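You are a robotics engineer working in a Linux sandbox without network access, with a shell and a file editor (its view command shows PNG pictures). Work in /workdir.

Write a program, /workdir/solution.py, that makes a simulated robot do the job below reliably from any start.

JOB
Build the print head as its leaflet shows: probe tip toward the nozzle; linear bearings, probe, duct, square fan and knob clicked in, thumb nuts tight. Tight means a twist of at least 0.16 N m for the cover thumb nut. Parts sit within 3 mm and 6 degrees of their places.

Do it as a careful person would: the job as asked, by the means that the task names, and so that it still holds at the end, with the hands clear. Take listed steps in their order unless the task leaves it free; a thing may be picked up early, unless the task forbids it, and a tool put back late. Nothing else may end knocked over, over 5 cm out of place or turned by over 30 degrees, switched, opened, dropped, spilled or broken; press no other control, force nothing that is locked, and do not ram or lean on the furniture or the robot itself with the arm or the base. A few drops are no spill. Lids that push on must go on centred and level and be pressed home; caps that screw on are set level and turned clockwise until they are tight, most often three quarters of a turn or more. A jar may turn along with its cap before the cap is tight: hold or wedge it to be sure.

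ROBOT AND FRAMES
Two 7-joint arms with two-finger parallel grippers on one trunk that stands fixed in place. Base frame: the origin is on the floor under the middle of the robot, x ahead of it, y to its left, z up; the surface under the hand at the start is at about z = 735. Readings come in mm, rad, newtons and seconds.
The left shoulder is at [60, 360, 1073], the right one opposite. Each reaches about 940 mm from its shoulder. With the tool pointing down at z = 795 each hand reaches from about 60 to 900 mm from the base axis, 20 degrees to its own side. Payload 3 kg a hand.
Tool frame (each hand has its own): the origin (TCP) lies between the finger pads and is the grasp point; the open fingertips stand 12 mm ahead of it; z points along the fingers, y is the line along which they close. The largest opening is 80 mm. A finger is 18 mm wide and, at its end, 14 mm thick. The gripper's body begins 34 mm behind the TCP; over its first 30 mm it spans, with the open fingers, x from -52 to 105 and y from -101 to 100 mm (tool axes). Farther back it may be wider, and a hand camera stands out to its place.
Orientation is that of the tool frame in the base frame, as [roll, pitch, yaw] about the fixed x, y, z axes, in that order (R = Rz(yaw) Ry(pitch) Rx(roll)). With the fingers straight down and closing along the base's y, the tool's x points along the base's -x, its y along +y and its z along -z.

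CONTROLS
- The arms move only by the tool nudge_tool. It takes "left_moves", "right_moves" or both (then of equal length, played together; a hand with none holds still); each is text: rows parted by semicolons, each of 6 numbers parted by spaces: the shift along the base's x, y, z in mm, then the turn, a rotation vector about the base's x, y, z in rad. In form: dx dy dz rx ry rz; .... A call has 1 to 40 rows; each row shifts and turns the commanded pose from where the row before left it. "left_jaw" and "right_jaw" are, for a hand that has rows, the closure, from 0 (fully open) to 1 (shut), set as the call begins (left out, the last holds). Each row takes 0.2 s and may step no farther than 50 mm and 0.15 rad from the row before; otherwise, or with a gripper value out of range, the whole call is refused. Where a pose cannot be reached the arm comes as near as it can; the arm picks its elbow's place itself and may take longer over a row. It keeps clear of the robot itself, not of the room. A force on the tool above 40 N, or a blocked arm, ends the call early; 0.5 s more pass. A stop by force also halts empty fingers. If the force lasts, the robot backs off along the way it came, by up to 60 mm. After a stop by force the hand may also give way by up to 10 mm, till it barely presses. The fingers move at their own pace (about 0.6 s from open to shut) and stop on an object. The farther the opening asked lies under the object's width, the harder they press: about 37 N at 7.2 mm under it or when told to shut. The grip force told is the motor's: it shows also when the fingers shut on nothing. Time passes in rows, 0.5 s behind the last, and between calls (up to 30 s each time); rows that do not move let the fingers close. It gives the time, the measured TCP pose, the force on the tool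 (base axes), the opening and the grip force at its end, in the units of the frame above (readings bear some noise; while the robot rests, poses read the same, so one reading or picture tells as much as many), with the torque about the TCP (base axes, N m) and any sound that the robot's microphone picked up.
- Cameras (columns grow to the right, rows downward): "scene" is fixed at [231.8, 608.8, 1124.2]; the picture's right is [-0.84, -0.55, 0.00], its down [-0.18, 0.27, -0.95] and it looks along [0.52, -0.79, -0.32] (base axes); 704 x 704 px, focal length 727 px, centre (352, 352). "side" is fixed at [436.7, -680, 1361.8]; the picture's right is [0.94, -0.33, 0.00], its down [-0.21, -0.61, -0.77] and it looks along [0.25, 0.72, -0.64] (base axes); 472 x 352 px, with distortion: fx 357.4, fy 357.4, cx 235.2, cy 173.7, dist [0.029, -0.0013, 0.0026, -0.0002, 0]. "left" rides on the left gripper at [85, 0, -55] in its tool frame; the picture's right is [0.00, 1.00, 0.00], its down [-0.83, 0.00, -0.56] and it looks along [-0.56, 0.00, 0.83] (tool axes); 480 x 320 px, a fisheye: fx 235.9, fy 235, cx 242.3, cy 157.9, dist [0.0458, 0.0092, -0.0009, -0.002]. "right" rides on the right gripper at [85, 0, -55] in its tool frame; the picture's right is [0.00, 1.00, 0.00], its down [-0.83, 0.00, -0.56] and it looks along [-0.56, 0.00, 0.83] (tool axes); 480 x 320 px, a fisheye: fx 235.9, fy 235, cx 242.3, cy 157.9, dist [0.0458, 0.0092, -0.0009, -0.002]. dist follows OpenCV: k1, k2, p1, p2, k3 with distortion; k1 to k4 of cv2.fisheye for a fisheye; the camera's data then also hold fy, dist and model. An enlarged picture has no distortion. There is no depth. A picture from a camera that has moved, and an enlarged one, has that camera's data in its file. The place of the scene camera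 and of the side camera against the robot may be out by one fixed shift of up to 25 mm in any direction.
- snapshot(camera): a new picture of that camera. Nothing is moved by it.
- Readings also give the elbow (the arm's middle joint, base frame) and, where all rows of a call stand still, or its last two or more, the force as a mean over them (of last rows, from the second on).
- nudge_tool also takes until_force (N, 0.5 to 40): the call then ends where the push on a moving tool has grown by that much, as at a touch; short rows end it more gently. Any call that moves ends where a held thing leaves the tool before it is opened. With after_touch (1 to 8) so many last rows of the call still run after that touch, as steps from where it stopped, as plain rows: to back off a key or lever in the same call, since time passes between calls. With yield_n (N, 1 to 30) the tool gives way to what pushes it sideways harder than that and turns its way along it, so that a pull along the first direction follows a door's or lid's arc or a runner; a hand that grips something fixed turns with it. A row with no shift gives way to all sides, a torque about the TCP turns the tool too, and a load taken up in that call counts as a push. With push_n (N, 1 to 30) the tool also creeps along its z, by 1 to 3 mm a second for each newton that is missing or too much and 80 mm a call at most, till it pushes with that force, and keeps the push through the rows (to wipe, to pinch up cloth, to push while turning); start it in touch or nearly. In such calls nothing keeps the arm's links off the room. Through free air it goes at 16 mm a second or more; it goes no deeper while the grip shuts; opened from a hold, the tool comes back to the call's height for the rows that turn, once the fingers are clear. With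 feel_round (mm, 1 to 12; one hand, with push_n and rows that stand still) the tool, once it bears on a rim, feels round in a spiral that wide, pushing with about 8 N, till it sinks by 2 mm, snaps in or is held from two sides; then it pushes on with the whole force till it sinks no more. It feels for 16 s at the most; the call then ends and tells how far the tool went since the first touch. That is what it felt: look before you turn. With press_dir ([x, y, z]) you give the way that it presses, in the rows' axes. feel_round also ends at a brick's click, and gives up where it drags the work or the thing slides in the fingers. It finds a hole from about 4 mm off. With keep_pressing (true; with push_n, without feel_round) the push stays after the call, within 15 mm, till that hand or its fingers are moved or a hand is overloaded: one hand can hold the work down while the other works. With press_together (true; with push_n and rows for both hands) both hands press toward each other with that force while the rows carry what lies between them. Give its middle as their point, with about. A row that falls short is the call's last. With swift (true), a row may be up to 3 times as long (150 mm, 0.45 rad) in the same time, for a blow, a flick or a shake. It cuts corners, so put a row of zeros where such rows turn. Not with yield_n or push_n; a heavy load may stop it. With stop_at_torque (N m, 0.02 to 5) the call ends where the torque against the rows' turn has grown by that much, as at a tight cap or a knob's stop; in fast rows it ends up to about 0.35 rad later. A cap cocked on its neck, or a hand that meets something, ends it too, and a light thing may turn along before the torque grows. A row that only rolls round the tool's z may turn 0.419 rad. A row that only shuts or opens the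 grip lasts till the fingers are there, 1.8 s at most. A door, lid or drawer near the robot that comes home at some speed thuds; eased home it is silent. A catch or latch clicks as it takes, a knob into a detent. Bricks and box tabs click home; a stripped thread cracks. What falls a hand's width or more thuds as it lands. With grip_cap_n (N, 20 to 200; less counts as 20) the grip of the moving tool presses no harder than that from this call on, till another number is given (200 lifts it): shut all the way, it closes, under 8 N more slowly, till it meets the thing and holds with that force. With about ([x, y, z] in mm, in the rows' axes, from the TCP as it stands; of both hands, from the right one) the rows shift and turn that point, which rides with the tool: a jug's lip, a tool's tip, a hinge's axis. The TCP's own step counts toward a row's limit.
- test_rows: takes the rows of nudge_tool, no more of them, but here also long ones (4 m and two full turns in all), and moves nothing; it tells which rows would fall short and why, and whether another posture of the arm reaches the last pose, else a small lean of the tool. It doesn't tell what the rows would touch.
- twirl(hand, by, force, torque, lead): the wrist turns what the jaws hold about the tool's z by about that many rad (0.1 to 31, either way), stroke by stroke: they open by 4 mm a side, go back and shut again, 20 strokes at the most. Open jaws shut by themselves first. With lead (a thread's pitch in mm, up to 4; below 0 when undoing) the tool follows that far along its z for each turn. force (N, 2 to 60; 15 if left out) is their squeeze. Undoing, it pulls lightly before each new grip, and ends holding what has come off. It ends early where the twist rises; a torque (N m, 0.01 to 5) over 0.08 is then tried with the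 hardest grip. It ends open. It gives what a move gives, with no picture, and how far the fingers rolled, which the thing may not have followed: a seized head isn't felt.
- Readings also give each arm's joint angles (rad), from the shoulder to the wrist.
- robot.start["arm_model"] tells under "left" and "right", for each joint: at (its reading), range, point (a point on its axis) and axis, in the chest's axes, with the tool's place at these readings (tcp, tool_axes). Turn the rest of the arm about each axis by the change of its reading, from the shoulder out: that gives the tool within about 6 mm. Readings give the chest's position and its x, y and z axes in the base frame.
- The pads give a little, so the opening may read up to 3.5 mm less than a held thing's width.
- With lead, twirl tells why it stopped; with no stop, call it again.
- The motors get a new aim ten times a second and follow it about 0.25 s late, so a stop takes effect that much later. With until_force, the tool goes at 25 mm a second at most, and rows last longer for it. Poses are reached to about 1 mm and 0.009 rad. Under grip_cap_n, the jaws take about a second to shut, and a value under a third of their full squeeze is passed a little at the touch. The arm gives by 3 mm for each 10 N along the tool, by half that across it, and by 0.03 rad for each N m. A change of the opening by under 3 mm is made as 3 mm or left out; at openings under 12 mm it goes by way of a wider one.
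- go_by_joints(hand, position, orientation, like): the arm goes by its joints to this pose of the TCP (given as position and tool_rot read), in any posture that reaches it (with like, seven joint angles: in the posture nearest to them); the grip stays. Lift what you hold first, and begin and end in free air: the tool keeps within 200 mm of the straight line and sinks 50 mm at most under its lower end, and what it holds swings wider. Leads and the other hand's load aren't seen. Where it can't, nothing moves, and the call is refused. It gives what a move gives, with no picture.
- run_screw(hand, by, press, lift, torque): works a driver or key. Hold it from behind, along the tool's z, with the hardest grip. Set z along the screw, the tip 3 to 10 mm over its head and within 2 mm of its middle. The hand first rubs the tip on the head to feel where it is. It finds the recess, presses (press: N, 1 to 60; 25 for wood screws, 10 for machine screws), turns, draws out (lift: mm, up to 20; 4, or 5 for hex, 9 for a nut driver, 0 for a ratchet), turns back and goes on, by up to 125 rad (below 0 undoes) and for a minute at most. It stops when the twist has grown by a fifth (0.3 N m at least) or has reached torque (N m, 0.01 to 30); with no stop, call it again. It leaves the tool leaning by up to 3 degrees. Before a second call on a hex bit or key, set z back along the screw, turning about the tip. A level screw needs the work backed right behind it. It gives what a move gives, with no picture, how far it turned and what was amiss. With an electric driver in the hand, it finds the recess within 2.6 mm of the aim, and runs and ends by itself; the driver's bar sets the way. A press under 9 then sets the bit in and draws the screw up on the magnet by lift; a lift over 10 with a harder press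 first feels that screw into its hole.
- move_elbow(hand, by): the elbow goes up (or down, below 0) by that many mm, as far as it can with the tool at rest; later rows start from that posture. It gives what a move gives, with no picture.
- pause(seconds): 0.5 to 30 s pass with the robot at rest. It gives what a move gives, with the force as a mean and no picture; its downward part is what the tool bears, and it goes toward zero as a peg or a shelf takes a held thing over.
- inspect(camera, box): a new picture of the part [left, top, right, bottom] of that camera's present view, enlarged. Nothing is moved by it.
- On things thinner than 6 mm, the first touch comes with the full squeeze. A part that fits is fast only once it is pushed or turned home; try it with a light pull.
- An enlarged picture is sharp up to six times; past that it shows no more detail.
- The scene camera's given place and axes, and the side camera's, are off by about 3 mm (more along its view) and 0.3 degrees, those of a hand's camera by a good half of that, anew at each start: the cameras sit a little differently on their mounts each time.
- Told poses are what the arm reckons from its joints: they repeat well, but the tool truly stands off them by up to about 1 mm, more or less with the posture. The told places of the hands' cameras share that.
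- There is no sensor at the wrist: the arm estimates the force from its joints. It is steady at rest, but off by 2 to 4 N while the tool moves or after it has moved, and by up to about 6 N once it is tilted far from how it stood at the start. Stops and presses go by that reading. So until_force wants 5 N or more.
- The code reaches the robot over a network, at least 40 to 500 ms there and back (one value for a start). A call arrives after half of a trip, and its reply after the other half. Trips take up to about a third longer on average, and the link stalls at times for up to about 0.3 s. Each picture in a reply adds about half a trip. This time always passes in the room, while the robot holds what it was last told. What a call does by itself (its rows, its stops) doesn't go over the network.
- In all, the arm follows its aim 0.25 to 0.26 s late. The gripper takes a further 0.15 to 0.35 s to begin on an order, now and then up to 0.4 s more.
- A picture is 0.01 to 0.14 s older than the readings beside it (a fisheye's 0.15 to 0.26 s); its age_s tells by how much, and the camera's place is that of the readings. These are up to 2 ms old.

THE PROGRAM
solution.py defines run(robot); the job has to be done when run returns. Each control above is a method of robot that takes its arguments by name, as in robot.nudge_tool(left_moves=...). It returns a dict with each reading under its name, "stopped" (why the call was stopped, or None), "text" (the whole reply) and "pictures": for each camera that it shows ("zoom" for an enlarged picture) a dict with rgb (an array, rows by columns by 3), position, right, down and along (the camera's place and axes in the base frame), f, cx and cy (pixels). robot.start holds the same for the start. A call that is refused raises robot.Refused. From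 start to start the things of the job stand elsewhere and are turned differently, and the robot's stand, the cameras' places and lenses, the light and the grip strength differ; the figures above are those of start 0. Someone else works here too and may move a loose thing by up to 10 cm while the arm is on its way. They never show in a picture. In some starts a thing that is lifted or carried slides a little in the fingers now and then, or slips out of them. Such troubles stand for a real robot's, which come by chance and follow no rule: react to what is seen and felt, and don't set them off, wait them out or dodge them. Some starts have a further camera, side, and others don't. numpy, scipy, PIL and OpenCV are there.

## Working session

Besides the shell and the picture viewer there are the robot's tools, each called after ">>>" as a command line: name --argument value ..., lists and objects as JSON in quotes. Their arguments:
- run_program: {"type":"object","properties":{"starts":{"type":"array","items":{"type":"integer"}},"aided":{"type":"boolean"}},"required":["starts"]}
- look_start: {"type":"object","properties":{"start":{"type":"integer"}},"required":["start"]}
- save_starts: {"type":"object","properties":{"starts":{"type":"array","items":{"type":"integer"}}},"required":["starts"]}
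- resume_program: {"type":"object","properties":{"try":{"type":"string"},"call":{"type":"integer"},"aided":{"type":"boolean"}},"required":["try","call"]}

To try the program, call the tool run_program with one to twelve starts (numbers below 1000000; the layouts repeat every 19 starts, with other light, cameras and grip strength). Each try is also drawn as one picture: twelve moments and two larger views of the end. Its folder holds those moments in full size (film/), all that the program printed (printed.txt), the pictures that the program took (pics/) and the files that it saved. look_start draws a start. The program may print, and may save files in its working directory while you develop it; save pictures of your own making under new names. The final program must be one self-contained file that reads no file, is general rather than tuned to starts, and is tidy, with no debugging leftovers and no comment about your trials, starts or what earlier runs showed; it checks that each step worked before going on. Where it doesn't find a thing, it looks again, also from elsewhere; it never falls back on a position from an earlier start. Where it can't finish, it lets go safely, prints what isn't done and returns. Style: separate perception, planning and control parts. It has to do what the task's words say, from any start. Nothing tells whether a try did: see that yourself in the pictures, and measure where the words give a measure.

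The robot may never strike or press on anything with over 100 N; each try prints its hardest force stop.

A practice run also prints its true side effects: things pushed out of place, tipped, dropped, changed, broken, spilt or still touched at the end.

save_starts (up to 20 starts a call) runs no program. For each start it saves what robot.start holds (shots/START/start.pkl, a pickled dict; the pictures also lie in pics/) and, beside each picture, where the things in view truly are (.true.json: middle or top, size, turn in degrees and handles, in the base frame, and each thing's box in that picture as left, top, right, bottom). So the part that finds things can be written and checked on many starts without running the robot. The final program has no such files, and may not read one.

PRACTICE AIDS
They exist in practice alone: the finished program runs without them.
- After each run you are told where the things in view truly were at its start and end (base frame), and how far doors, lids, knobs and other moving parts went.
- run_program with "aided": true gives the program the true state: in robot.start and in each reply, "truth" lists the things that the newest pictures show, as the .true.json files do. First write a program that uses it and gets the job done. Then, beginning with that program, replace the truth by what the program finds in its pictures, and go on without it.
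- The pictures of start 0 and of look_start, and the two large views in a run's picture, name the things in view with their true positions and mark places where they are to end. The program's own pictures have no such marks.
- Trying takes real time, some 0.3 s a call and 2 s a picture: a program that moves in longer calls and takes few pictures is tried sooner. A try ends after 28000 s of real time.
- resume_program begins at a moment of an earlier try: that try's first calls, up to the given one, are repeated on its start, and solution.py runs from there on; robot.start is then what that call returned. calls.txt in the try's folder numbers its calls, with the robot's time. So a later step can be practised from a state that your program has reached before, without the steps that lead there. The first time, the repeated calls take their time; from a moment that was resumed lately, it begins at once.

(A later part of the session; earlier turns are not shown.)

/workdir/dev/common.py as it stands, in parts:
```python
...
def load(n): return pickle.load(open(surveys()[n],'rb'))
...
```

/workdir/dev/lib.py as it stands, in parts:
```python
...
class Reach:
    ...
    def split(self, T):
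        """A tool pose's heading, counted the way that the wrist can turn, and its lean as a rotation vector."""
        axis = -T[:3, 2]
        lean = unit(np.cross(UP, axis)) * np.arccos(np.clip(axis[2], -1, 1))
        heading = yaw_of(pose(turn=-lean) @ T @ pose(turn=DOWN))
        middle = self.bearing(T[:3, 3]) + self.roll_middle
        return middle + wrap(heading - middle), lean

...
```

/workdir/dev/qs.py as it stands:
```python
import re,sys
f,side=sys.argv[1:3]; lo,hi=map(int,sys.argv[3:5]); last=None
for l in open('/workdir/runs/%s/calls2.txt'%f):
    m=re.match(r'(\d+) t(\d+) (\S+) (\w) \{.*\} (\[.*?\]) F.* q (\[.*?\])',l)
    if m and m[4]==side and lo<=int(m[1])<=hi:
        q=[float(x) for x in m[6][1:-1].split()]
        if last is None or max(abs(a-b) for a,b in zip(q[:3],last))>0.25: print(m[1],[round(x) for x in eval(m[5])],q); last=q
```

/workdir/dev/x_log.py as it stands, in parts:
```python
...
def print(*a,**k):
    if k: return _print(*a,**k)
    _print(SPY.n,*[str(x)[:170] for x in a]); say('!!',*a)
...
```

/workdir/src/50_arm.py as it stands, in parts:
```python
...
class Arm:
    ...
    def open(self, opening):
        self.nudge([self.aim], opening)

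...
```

```bash
cd /workdir; cat > dev/cl.py <<'EOF'
import re,sys
f=sys.argv[1]; lo,hi=map(int,sys.argv[2:4])
for l in open('/workdir/runs/%s/calls2.txt'%f):
    if lo<=int(l.split()[0])<=hi:
        l=re.sub(r" q \[.*?\] \|",'',l.strip()); l=l.replace("'",'').replace('t_moves: ','n').replace('ght_jaw','j').replace('eft_jaw','j').replace('nudge ','').replace(',','').replace(': ',':')
        print(l[:int(sys.argv[4]) if len(sys.argv)>4 else 150])
EOF
cat > dev/lg.sh <<'EOF'
#!/bin/bash
awk -v a=$2 -v b=$3 '$1>=a && $1<=b' /workdir/runs/$1/log.txt | grep -v "${4:- sight }" | cut -c1-140
EOF
chmod +x dev/lg.sh; dev/lg.sh 023_start14 365 470; python3 dev/cl.py 023_start14 378 467
```

```text
367 fit_carriage [-0.  -0.2  0.1][0. 0. 0.] 0.85
367 fit_seated [ 0.  -0.2  0.4][0.  0.2 0.1] 0.98
367 > mount ======== thumb nut
367 > take thumb nut [ 433.9 -146.9  741.4] 0.95 v3 left g0 f0 lean 0.00 play 14 cost 0.0
373 lower 12 False [-0.7 -0.8 -0.3] []
374 fit_lying [ 0.3 -0.1 -0.1][ 0. -0.  0.] 0.76
375 lower 10 False [-0.5 -0.3 -0. ] []
377 < take 21.2
379 fit_held [-0.6  0.   0.7][-0.3  1.6  0. ] 0.74
380 fit_carriage [-0.  -0.   0.5][0.  0.  0.1] 0.93
382 fit_carriage [-0.6 -0.1  0.6][ 0.   0.  -0.3] 0.97
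383 fit_held [-0.4  0.   0.3][-0.2 -0.1 -0. ] 0.75
387 lower 12 True [ 0.3 -0.2  9.6] []
388 > screw 
434 > feel_twist 
440 < feel_twist 0.19
444 > feel_twist 
450 < feel_twist 0.25
454 > feel_twist 
460 < feel_twist 0.32
461 < screw True
464 fit_carriage [-0.8 -1.7 -3.2][0. 0. 1.] 0.06
467 sight_carriage 0.72 [579.5 -31.8 735. ]
467 !! Trying again: the carriage was not where it had been
469 > mount ======== thumb nut
469 > screw 
378 t550 l {n6} [530.0 -52.0 848.1] F [0.2 0.2 -0.7] Mz -0.08 w 21.2 38.4
379 inspect left
380 inspect left
381 t552 l {n2} [530.4 -52.2 819.2] F [0.1 0.4 -0.4] Mz 0.04 w 21.2 38.1
382 inspect left
383 inspect left
384 t553 l {n4} [530.6 -53.0 817.5] F [0.0 -0.4 -0.9] Mz 0.03 w 21.2 37.7
385 t555 l {n4} [530.9 -52.2 817.8] F [-0.9 -0.6 -1.0] Mz 0.15 w 21.2 37.9
386 t556 l {n4} [531.4 -53.1 817.5] F [-0.6 -0.3 -0.5] Mz 0.1 w 21.2 37.8
387 t559 l {l_force:12 n13} [531.5 -53.0 809.2] F [-0.1 -0.7 0.4] Mz -0.01 w 21.2 37.4 stopped in row 11 (left hand)
388 t560 l {j:0.68 n1} [531.4 -53.0 809.2] F [-0.1 -1.1 -0.1] Mz -0.01 w 26.2 0.1
389 t561 l {j:0.6 n1} [531.4 -53.0 809.2] F [0.1 -0.9 0.1] Mz -0.02 w 32.2 0.0
390 t562 l {n2} [531.0 -53.2 807.8] F [0.0 -0.9 0.0] Mz 0.09 w 32.2 0.0
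391 t565 l {n10} [531.0 -53.1 808.0] F [0.4 0.3 0.0] Mz 0.05 w 32.2 0.1
392 t566 l {j:1.0 n1} [530.7 -53.2 807.9] F [0.2 -0.4 0.4] Mz 0.09 w 21.2 38.1
393 t566 l {n1} [530.9 -53.4 807.9] F [-2.9 2.2 10.9] Mz 0.1 w 21.2 37.9
394 t573 l {_torque:0.08 n24} [532.4 -53.9 807.7] F [-0.1 0.3 9.6] Mz -0.14 w 21.2 38.3
395 t574 l {j:0.6 n1} [531.0 -53.1 808.2] F [0.1 -0.5 -0.4] Mz 0.12 w 32.0 0.0
396 t577 l {n12} [531.4 -53.2 808.9] F [0.7 -0.6 0.6] Mz 0.11 w 32.0 0.2
397 t578 l {j:1.0 n1} [531.0 -53.0 808.6] F [1.0 0.0 1.1] Mz -0.06 w 21.2 37.9
398 t579 l {n1} [531.3 -53.3 808.5] F [-2.9 3.3 13.3] Mz -0.09 w 21.2 37.8
399 t588 l {_torque:0.29 n24} [531.7 -54.0 808.1] F [0.6 1.3 9.4] Mz 0.11 w 21.2 37.9
400 t589 l {j:0.6 n1} [531.1 -53.0 808.5] F [0.1 0.2 -0.7] Mz 0.07 w 32.2 0.1
401 t592 l {n12} [531.0 -52.6 808.3] F [-0.3 -0.4 -0.3] Mz -0.01 w 32.2 0.1
402 t593 l {j:1.0 n1} [530.7 -53.0 808.4] F [-0.5 -0.1 -0.1] Mz -0.03 w 21.4 38.2
403 t594 l {n1} [531.0 -53.3 808.3] F [-4.0 2.6 11.8] Mz 0.0 w 21.4 37.7
404 t602 l {_torque:0.19 n24} [531.2 -53.9 808.1] F [-3.0 2.6 12.5] Mz 0.15 w 21.4 38.2
405 t603 l {j:0.6 n1} [530.8 -53.3 807.8] F [-0.2 -0.5 -0.2] Mz 0.12 w 32.4 0.0
406 t606 l {n12} [531.6 -52.2 808.5] F [-0.4 -0.4 -0.4] Mz -0.06 w 32.4 0.0
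407 t607 l {j:1.0 n1} [530.1 -52.9 808.4] F [-0.7 -0.5 0.1] Mz 0.09 w 21.6 37.9
408 t608 l {n1} [531.3 -53.7 808.3] F [-3.8 2.4 11.0] Mz 0.11 w 21.6 37.8
409 t613 l {_torque:0.08 n24} [531.6 -54.0 808.1] F [-0.4 1.7 12.8] Mz -0.01 w 21.6 37.9
410 t615 l {j:0.6 n1} [530.3 -53.3 808.1] F [0.3 -0.6 0.2] Mz 0.02 w 31.6 0.0
411 t618 l {n12} [530.8 -53.6 809.0] F [0.2 -0.1 -0.1] Mz -0.03 w 31.6 0.0
412 t619 l {j:1.0 n1} [530.6 -53.7 808.9] F [-0.1 -0.8 -0.2] Mz -0.1 w 21.6 38.1
413 t620 l {n1} [530.9 -54.0 808.9] F [-2.8 2.2 11.7] Mz -0.09 w 21.6 37.7
414 t629 l {_torque:0.25 n24} [531.7 -54.1 808.4] F [-0.3 1.6 11.9] Mz -0.03 w 21.4 38.2
415 t630 l {j:0.6 n1} [530.2 -53.5 808.3] F [1.0 -0.9 -0.1] Mz 0.11 w 32.4 0.1
416 t633 l {n12} [530.7 -53.4 808.7] F [-0.2 -0.5 -0.9] Mz 0.14 w 32.4 0.1
417 t634 l {j:1.0 n1} [530.2 -53.1 808.6] F [0.3 -1.4 -0.3] Mz 0.08 w 21.2 38.1
418 t635 l {n1} [530.4 -53.4 808.6] F [-3.1 1.8 11.3] Mz 0.09 w 21.2 37.4
419 t640 l {_torque:0.09 n24} [530.6 -53.8 808.3] F [-2.3 0.6 13.7] Mz -0.02 w 21.2 38.4
420 t642 l {j:0.6 n1} [530.5 -53.5 808.0] F [0.0 -1.4 0.8] Mz 0.01 w 32.2 0.1
421 t645 l {n12} [530.6 -53.0 808.4] F [0.0 -0.1 0.2] Mz 0.05 w 32.2 0.1
422 t646 l {j:1.0 n1} [530.4 -53.3 808.5] F [0.1 0.2 0.1] Mz 0.03 w 21.2 38.5
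423 t646 l {n1} [530.7 -53.7 808.4] F [-2.9 2.9 12.0] Mz 0.04 w 21.2 38.3
424 t652 l {_torque:0.14 n24} [530.9 -54.0 808.3] F [-1.6 1.5 12.4] Mz -0.14 w 21.2 38.2
425 t654 l {j:0.6 n1} [530.5 -53.1 807.8] F [0.2 0.0 0.8] Mz -0.04 w 32.2 0.0
426 t657 l {n12} [531.1 -52.6 808.5] F [-0.1 -0.5 -0.7] Mz 0.06 w 32.2 0.0
427 t658 l {j:1.0 n1} [530.2 -52.8 808.5] F [-0.4 0.1 -0.8] Mz 0.06 w 21.4 38.1
428 t659 l {n1} [530.7 -53.3 808.4] F [-3.5 3.0 11.2] Mz 0.06 w 21.4 38.1
429 t665 l {_torque:0.12 n24} [531.0 -54.0 807.8] F [-2.5 0.5 10.1] Mz -0.04 w 21.2 38.1
430 t666 l {j:0.6 n1} [531.0 -53.4 808.4] F [-0.3 -0.3 0.6] Mz -0.02 w 32.2 0.0
431 t669 l {n12} [530.8 -52.9 808.5] F [0.4 -0.5 -0.4] Mz 0.04 w 32.2 0.1
432 t670 l {j:1.0 n1} [530.6 -53.4 808.6] F [0.3 -0.9 -0.2] Mz 0.14 w 21.2 38.2
433 t671 l {n1} [530.9 -53.7 808.5] F [-3.3 2.4 12.1] Mz 0.11 w 21.2 38.0
434 t673 l {_torque:0.08 n24} [531.3 -53.9 808.5] F [-0.4 0.5 0.5] Mz 0.23 w 21.2 38.2 stopped in row 7 (left hand):the torque grew by the amount aske
435 t674 l {n1} [531.2 -53.9 808.4] F [-2.4 1.4 12.0] Mz 0.2 w 21.2 38.2
436 t675 l {n1} [531.9 -54.7 808.5] F [-1.5 -0.4 11.5] Mz 0.24 w 21.2 38.0
437 t676 l {n1} [532.1 -54.8 808.5] F [-1.2 0.2 11.7] Mz 0.24 w 21.2 38.3
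438 t676 l {n1} [531.8 -54.8 808.4] F [-0.3 -0.6 10.5] Mz 0.09 w 21.2 37.9
439 t677 l {n1} [532.1 -54.9 808.3] F [0.8 -1.0 9.8] Mz 0.18 w 20.8 37.9
440 t678 l {n1} [532.1 -54.9 808.3] F [-0.5 0.6 11.2] Mz 0.22 w 20.8 37.9
441 t679 l {j:0.6 n1} [531.5 -53.1 808.4] F [0.1 -0.1 0.4] Mz 0.07 w 31.8 0.1
442 t680 l {n2} [531.6 -52.7 808.7] F [-0.5 -1.0 0.1] Mz -0.01 w 31.8 0.1
443 t681 l {j:1.0 n1} [531.1 -53.0 808.7] F [-1.4 -0.8 0.2] Mz 0.06 w 20.8 38.5
444 t682 l {n1} [531.3 -53.3 808.6] F [-4.6 2.3 12.6] Mz 0.08 w 20.8 37.8
445 t683 l {n1} [531.4 -53.4 808.6] F [-4.3 1.9 12.0] Mz 0.07 w 20.8 37.8
446 t683 l {n1} [531.9 -54.6 808.5] F [0.2 -1.0 10.5] Mz 0.19 w 20.8 38.3
447 t684 l {n1} [531.8 -54.6 808.4] F [-0.5 -0.5 11.4] Mz 0.38 w 20.8 37.6
448 t685 l {n1} [532.1 -53.9 808.4] F [-1.5 0.5 11.8] Mz 0.25 w 20.8 37.9
449 t686 l {n1} [531.8 -55.2 808.3] F [-0.6 -1.0 9.9] Mz 0.24 w 21.0 37.8
450 t686 l {n1} [532.7 -55.1 808.4] F [-0.1 -0.1 10.9] Mz 0.21 w 21.0 37.9
451 t688 l {j:0.6 n1} [530.6 -53.3 808.4] F [-0.3 -0.1 -0.1] Mz 0.05 w 32.0 0.0
452 t689 l {n2} [531.2 -52.9 808.1] F [0.3 -0.3 -0.1] Mz -0.03 w 32.0 0.0
453 t690 l {j:1.0 n1} [531.0 -53.1 809.1] F [-0.3 -0.3 0.0] Mz 0.1 w 20.8 37.7
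454 t691 l {n1} [531.5 -53.6 809.1] F [-4.6 3.5 14.6] Mz 0.12 w 20.8 38.3
455 t691 l {n1} [531.4 -53.7 809.1] F [-3.7 2.9 13.8] Mz 0.11 w 20.8 38.0
456 t692 l {n1} [531.8 -54.8 808.9] F [-1.4 -1.2 10.6] Mz 0.39 w 20.8 38.4
457 t693 l {n1} [531.7 -54.5 808.8] F [0.1 -1.3 10.8] Mz 0.36 w 20.8 37.9
458 t694 l {n1} [532.0 -55.0 808.8] F [1.1 -0.3 10.5] Mz 0.29 w 20.8 38.1
459 t694 l {n1} [531.8 -54.8 808.7] F [-0.7 -0.9 10.6] Mz 0.26 w 21.0 37.8
460 t695 l {n1} [531.7 -54.8 808.7] F [0.7 -0.6 11.1] Mz 0.32 w 21.0 37.8
461 t696 l {j:0.6 n1} [530.9 -53.4 808.6] F [0.8 -0.2 0.6] Mz 0.13 w 32.0 0.0
462 t698 l {n4} [531.0 -53.1 853.6] F [-0.8 0.3 -0.7] Mz -0.12 w 32.0 0.1
463 t699 l {j:0.0 n1} [531.1 -53.4 854.2] F [-0.9 0.4 -0.9] Mz -0.1 w 80.0 0.1
464 inspect left
465 t700 l {n1} [530.8 -53.1 864.2] F [-1.2 0.3 -1.1] Mz -0.03 w 80.0 0.0
466 t702 l {n5} [520.2 21.7 1021.3] F [1.2 -0.2 -0.9] Mz -0.01 w 80.0 0.0
467 inspect left
```

```bash
cd /workdir && for s in 0 4; do grep -E '< feel|< screw|sight_carr' runs/023_start$s/log.txt | sed 's/< feel_twist //; s/sight_carriage/SC/' | tr '\n' ';' | cut -c1-1500; echo; done; python3 dev/cl.py 023_start4 355 440 120 | grep -E 'torque|l_force'; python3 dev/cl.py 023_start0 560 670 120 | grep -E 'torque|l_force'
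```

```text
4 SC 0.89 [775.6 -66.4 735. ];17 SC 0.88 [774.4 -66.9 735. ];497 -0.13;510 -0.16;518 -0.04;526 -0.07;534 0.02;545 -0.12;553 -0.08;561 -0.08;572 -0.13;585 -0.15;598 -0.03;606 -0.06;614 -0.07;627 0.01;635 -0.03;643 0.01;654 0.12;664 0.19;665 < screw True;671 SC 0.88 [659.1 -24.6 735. ];685 0.09;695 0.14;705 0.05;715 0.15;716 < screw True;722 SC 0.78 [713.4  49.4 735. ];736 0.15;746 0.10;747 < screw True;753 SC 0.83 [755.3  15.7 735. ];767 0.14;777 0.09;778 < screw True;784 SC 0.79 [750.7 -31.9 735. ];798 0.18;808 0.06;816 0.09;826 0.12;836 0.15;837 < screw True;843 SC 0.85 [650.2 -10.5 735. ];857 0.09;867 0.27;868 < screw True;874 SC 0.78 [679.3  42.8 735. ];889 0.15;899 0.09;907 0.01;915 0.22;925 0.02;933 0.04;941 0.02;949 0.24;959 0.21;960 < screw True;966 SC 0.84 [657.3  24.3 735. ];980 0.10;990 0.11;991 < screw True;997 SC 0.79 [697.9  50.5 735. ];

4 SC 0.94 [481.5  -4.6 735. ];17 SC 0.86 [487.3  -2.4 735. ];378 -0.08;391 -0.13;399 -0.13;420 0.00;430 0.09;440 0.17;441 < screw True;447 SC 0.84 [466.6  12.2 735. ];461 0.07;471 0.13;481 0.15;482 < screw True;488 SC 0.80 [456.9  47.  735. ];502 0.17;512 0.16;513 < screw True;519 SC 0.73 [484.8  89.  735. ];534 0.09;544 0.08;554 0.15;555 < screw True;561 SC 0.71 [538.5  89.7 735. ];576 0.08;586 0.07;596 0.12;606 0.12;607 < screw True;613 SC 0.68 [566.5  43.3 735. ];627 0.14;637 0.11;638 < screw True;644 SC 0.76 [543.7  -5.9 735. ];658 0.07;668 0.11;678 0.08;679 < screw True;685 SC 0.81 [516.1 -15.1 735. ];699 0.19;709 0.03;719 0.10;720 < screw True;726 SC 0.87 [472.5   6.6 735. ];

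357 t619 l {_torque:0.26 n24} [509.7 44.8 806.3] F [-2.8 -0.5 8.9] Mz -0.13 w 21.5 26.6
362 t636 l {_torque:0.18 n24} [509.7 45.0 806.5] F [-2.4 -0.2 10.2] Mz -0.09 w 21.7 26.8
367 t652 l {_torque:0.17 n24} [509.9 44.9 806.5] F [-1.7 0.0 8.6] Mz -0.1 w 21.5 26.7
372 t661 l {_torque:0.24 n24} [509.8 45.9 806.8] F [-2.0 -2.3 0.3] Mz -0.06 w 21.4 27.4 stopped in row 4 (left hand):the
380 t675 l {_torque:0.12 n18} [509.5 44.7 806.2] F [-3.5 -2.4 7.4] Mz -0.09 w 21.4 26.8
385 t688 l {_torque:0.19 n24} [509.5 44.5 807.4] F [-0.4 -2.1 0.2] Mz -0.04 w 21.4 27.5 stopped in row 15 (left hand):th
393 t698 l {_torque:0.13 n7} [509.4 44.8 807.1] F [-0.6 -0.6 0.3] Mz -0.01 w 21.4 27.3 stopped in row 7 (left hand):the 
404 t720 l {_torque:0.14 n24} [509.5 44.9 807.1] F [-3.2 0.2 9.9] Mz -0.09 w 21.7 26.8
409 t735 l {_torque:0.16 n24} [509.4 45.0 806.2] F [-2.5 -1.4 5.4] Mz -0.05 w 21.4 27.0
414 t752 l {_torque:0.17 n24} [509.6 45.0 806.9] F [0.3 -1.2 -1.1] Mz -0.09 w 21.4 26.8 stopped in row 24 (left hand):th
566 t817 l {_torque:0.08 n24} [712.6 -5.3 807.6] F [1.3 2.8 1.0] Mz -0.06 w 21.2 36.6 stopped in row 12 (left hand):the 
574 t827 l {_torque:0.17 n11} [711.3 -4.8 807.2] F [-2.1 2.8 10.8] Mz -0.19 w 21.2 36.6
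579 t838 l {_torque:0.12 n24} [711.8 -4.6 807.3] F [2.0 0.9 1.3] Mz -0.07 w 21.0 36.9 stopped in row 19 (left hand):the 
587 t845 l {_torque:0.35 n4} [711.8 -4.6 807.1] F [1.0 0.0 10.1] Mz -0.09 w 21.0 36.9
592 t853 l {_torque:0.15 n24} [711.6 -5.0 807.2] F [0.6 2.1 0.9] Mz -0.01 w 21.2 36.9 stopped in row 4 (left hand):the t
600 t860 l {_torque:0.13 n19} [711.6 -4.6 807.1] F [0.7 2.6 1.9] Mz -0.14 w 21.2 37.1 stopped in row 6 (left hand):the t
608 t867 l {_torque:0.21 n12} [712.0 -4.6 806.9] F [0.5 2.2 1.8] Mz 0.02 w 21.2 37.3 stopped in row 4 (left hand):the to
616 t874 l {_torque:0.24 n7} [712.1 -4.9 806.7] F [2.6 2.0 9.1] Mz 0.09 w 21.2 36.7
621 t882 l {_torque:0.22 n24} [711.5 -4.6 807.7] F [0.9 1.6 1.0] Mz 0.07 w 21.4 37.4 stopped in row 5 (left hand):the to
629 t890 l {_torque:0.13 n17} [712.3 -5.4 807.7] F [1.8 2.4 0.9] Mz 0.11 w 21.4 36.8 stopped in row 6 (left hand):the to
637 t899 l {_torque:0.21 n9} [712.2 -5.0 807.4] F [3.3 3.0 0.4] Mz 0.11 w 21.4 36.8 stopped in row 9 (left hand):the tor
648 t911 l {_torque:0.14 n24} [712.2 -4.7 807.2] F [0.7 2.1 1.3] Mz -0.04 w 21.4 36.8 stopped in row 2 (left hand):the t
```

View /workdir/runs/023_start0/film.png

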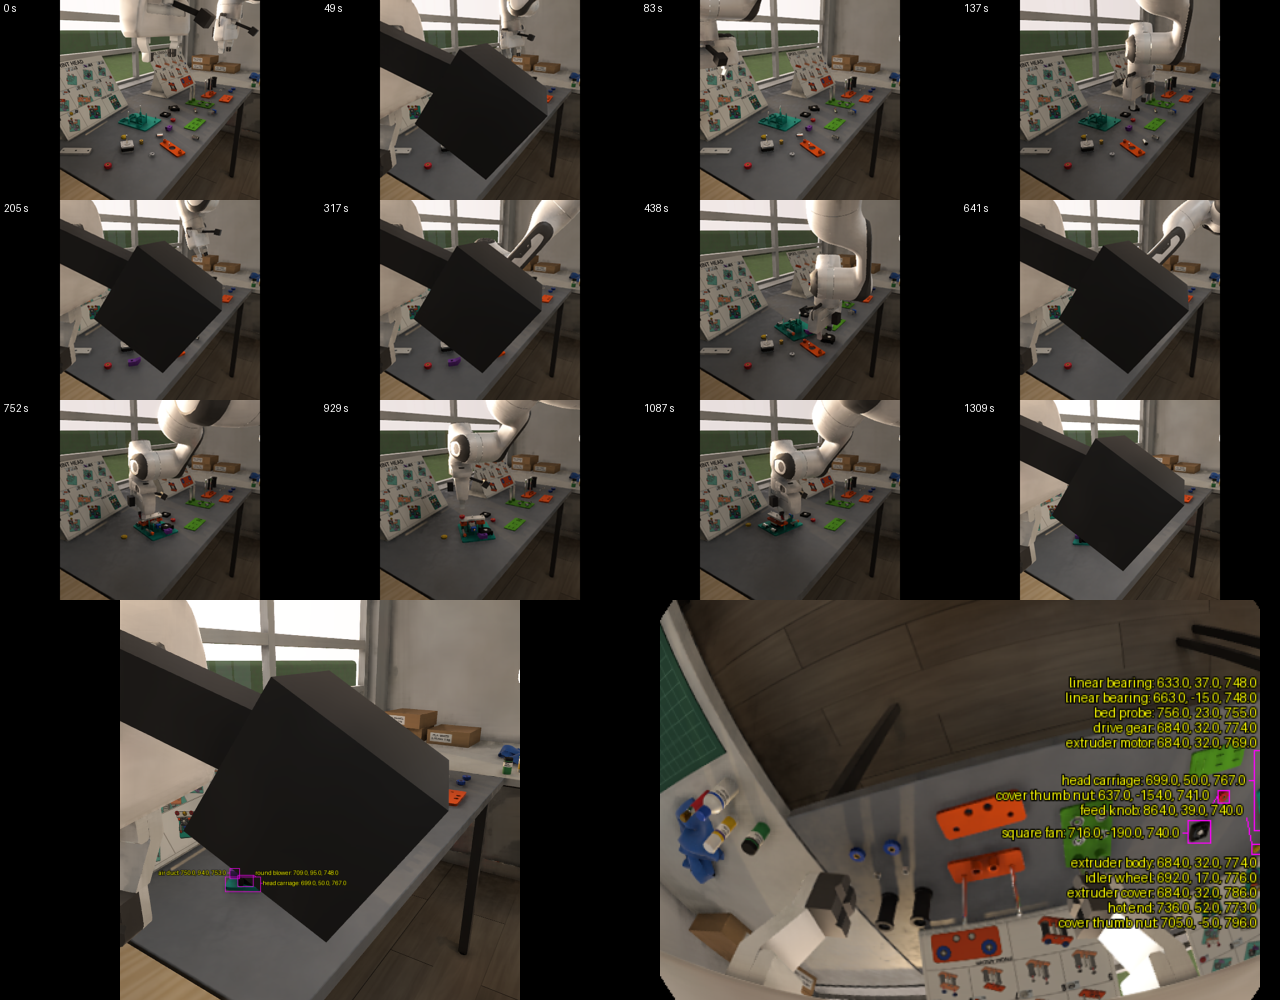

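```bash
cd /workdir
for s in 4 0; do a=$(grep -m1 '> screw' runs/023_start$s/log.txt | cut -d' ' -f1); b=$(grep -m1 '< screw' runs/023_start$s/log.txt | cut -d' ' -f1); dev/lg.sh 023_start$s $((a-6)) $a;  python3 dev/cl.py 023_start$s $a $b 200 | grep torque | sed -E 's/^([0-9]+).*n([0-9]+)\}.* w [0-9.]+ [0-9.]+( stopped in row ([0-9]+))?.*/\1:n\2s\4/' | tr '\n' ' '; echo; done
python3 - <<'EOF'
import pickle,numpy as np
for n in range(19):
    s=pickle.load(open('/workdir/shots/%d/start.pkl'%n,'rb'))
    print(n,{k:np.round(p['position']).astype(int).tolist() for k,p in s['pictures'].items() if k in('scene','side')},end=' ')
EOF
for s in 14 0 4; do grep -c move_ runs/023_start$s/calls2.txt; done; grep -B1 move_ runs/023_start4/calls2.txt | sed -E 's/\{.*\}//; s/F .* q/q/' | cut -c1-150 | head -12
```

```text
345 fit_carriage [-0.1 -0.8 -0.8][0. 0. 0.] 0.84
347 fit_carriage [-0.2 -0.  -0.1][0.  0.  0.1] 0.88
348 fit_held [-0.2 -0.   0.2][ 0.1 -0.1 -0. ] 0.68
350 lower 12 True [-0.1  0.1 10.7] []
351 > screw 
357:n24s 362:n24s 367:n24s 372:n24s4 380:n18s 385:n24s15 393:n7s7 404:n24s 409:n24s 414:n24s24 
476 fit_carriage [ 0.3  0.6 -0. ][0. 0. 0.] 0.92
477 fit_held [0. 0. 0.][-0.7 -0.5 -0. ] 0.75
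479 lower 12 True [ 0.1  0.1 10.1] []
480 > screw 
486:n24s 491:n24s18 499:n5s 504:n24s4 512:n19s12 520:n7s3 528:n3s3 539:n24s11 547:n12s3 555:n8s6 566:n24s12 574:n11s 579:n24s19 587:n4s 592:n24s4 600:n19s6 608:n12s4 616:n7s 621:n24s5 629:n17s6 637:n9s9 648:n24s2 
0 {'scene': [232, 609, 1124], 'side': [437, -680, 1362]} 1 {'scene': [109, -699, 1212], 'side': [730, -601, 1481]} 2 {'scene': [93, -812, 1046], 'side': [-4, 738, 1547]} 3 {'scene': [218, -1104, 1364], 'side': [938, -391, 1486]} 4 {'scene': [142, -685, 1206], 'side': [234, 591, 1367]} 5 {'scene': [18, 748, 1082], 'side': [210, -629, 1342]} 6 {'scene': [282, 1218, 1098], 'side': [566, 743, 1399]} 7 {'scene': [179, -887, 1237], 'side': [964, -440, 1496]} 8 {'scene': [62, 663, 1251], 'side': [22, -674, 1328]} 9 {'scene': [248, -849, 1062], 'side': [800, -536, 1481]} 10 {'scene': [166, 697, 1052], 'side': [118, -663, 1545]} 11 {'scene': [66, 820, 1125], 'side': [969, -215, 1550]} 12 {'scene': [68, 653, 1084], 'side': [862, 448, 1523]} 13 {'scene': [0, 987, 1116], 'side': [1017, 563, 1378]} 14 {'scene': [179, 794, 1103], 'side': [827, -326, 1604]} 15 {'scene': [469, -856, 1121], 'side': [-100, -858, 1574]} 16 {'scene': [89, 726, 1215], 'side': [166, -632, 1319]} 17 {'scene': [184, -760, 1120], 'side': [148, 906, 1511]} 18 {'scene': [10, 694, 1117], 'side': [1009, -244, 1515]} 7
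4
2
286 t491 nudge r  [349.1, -570.8, 1043.9] q [-1.3 -0.7  0.6 -0.7] | 
287 t492 move_ r  [349.3, -570.7, 1043.5] q [-1.  -0.6  0.4 -0.5] | right hand out of reach, approached as far as the arm can: row 1
--
728 t1200 nudge l  [349.6, 570.3, 1041.8] q [ 0.4 -1.  -1.   0.3] | 
729 t1202 move_ l  [349.9, 569.8, 1042.2] q [-0.5 -0.6 -0.2 -0.2] | left hand out of reach, approached as far as the arm can: row 1
```

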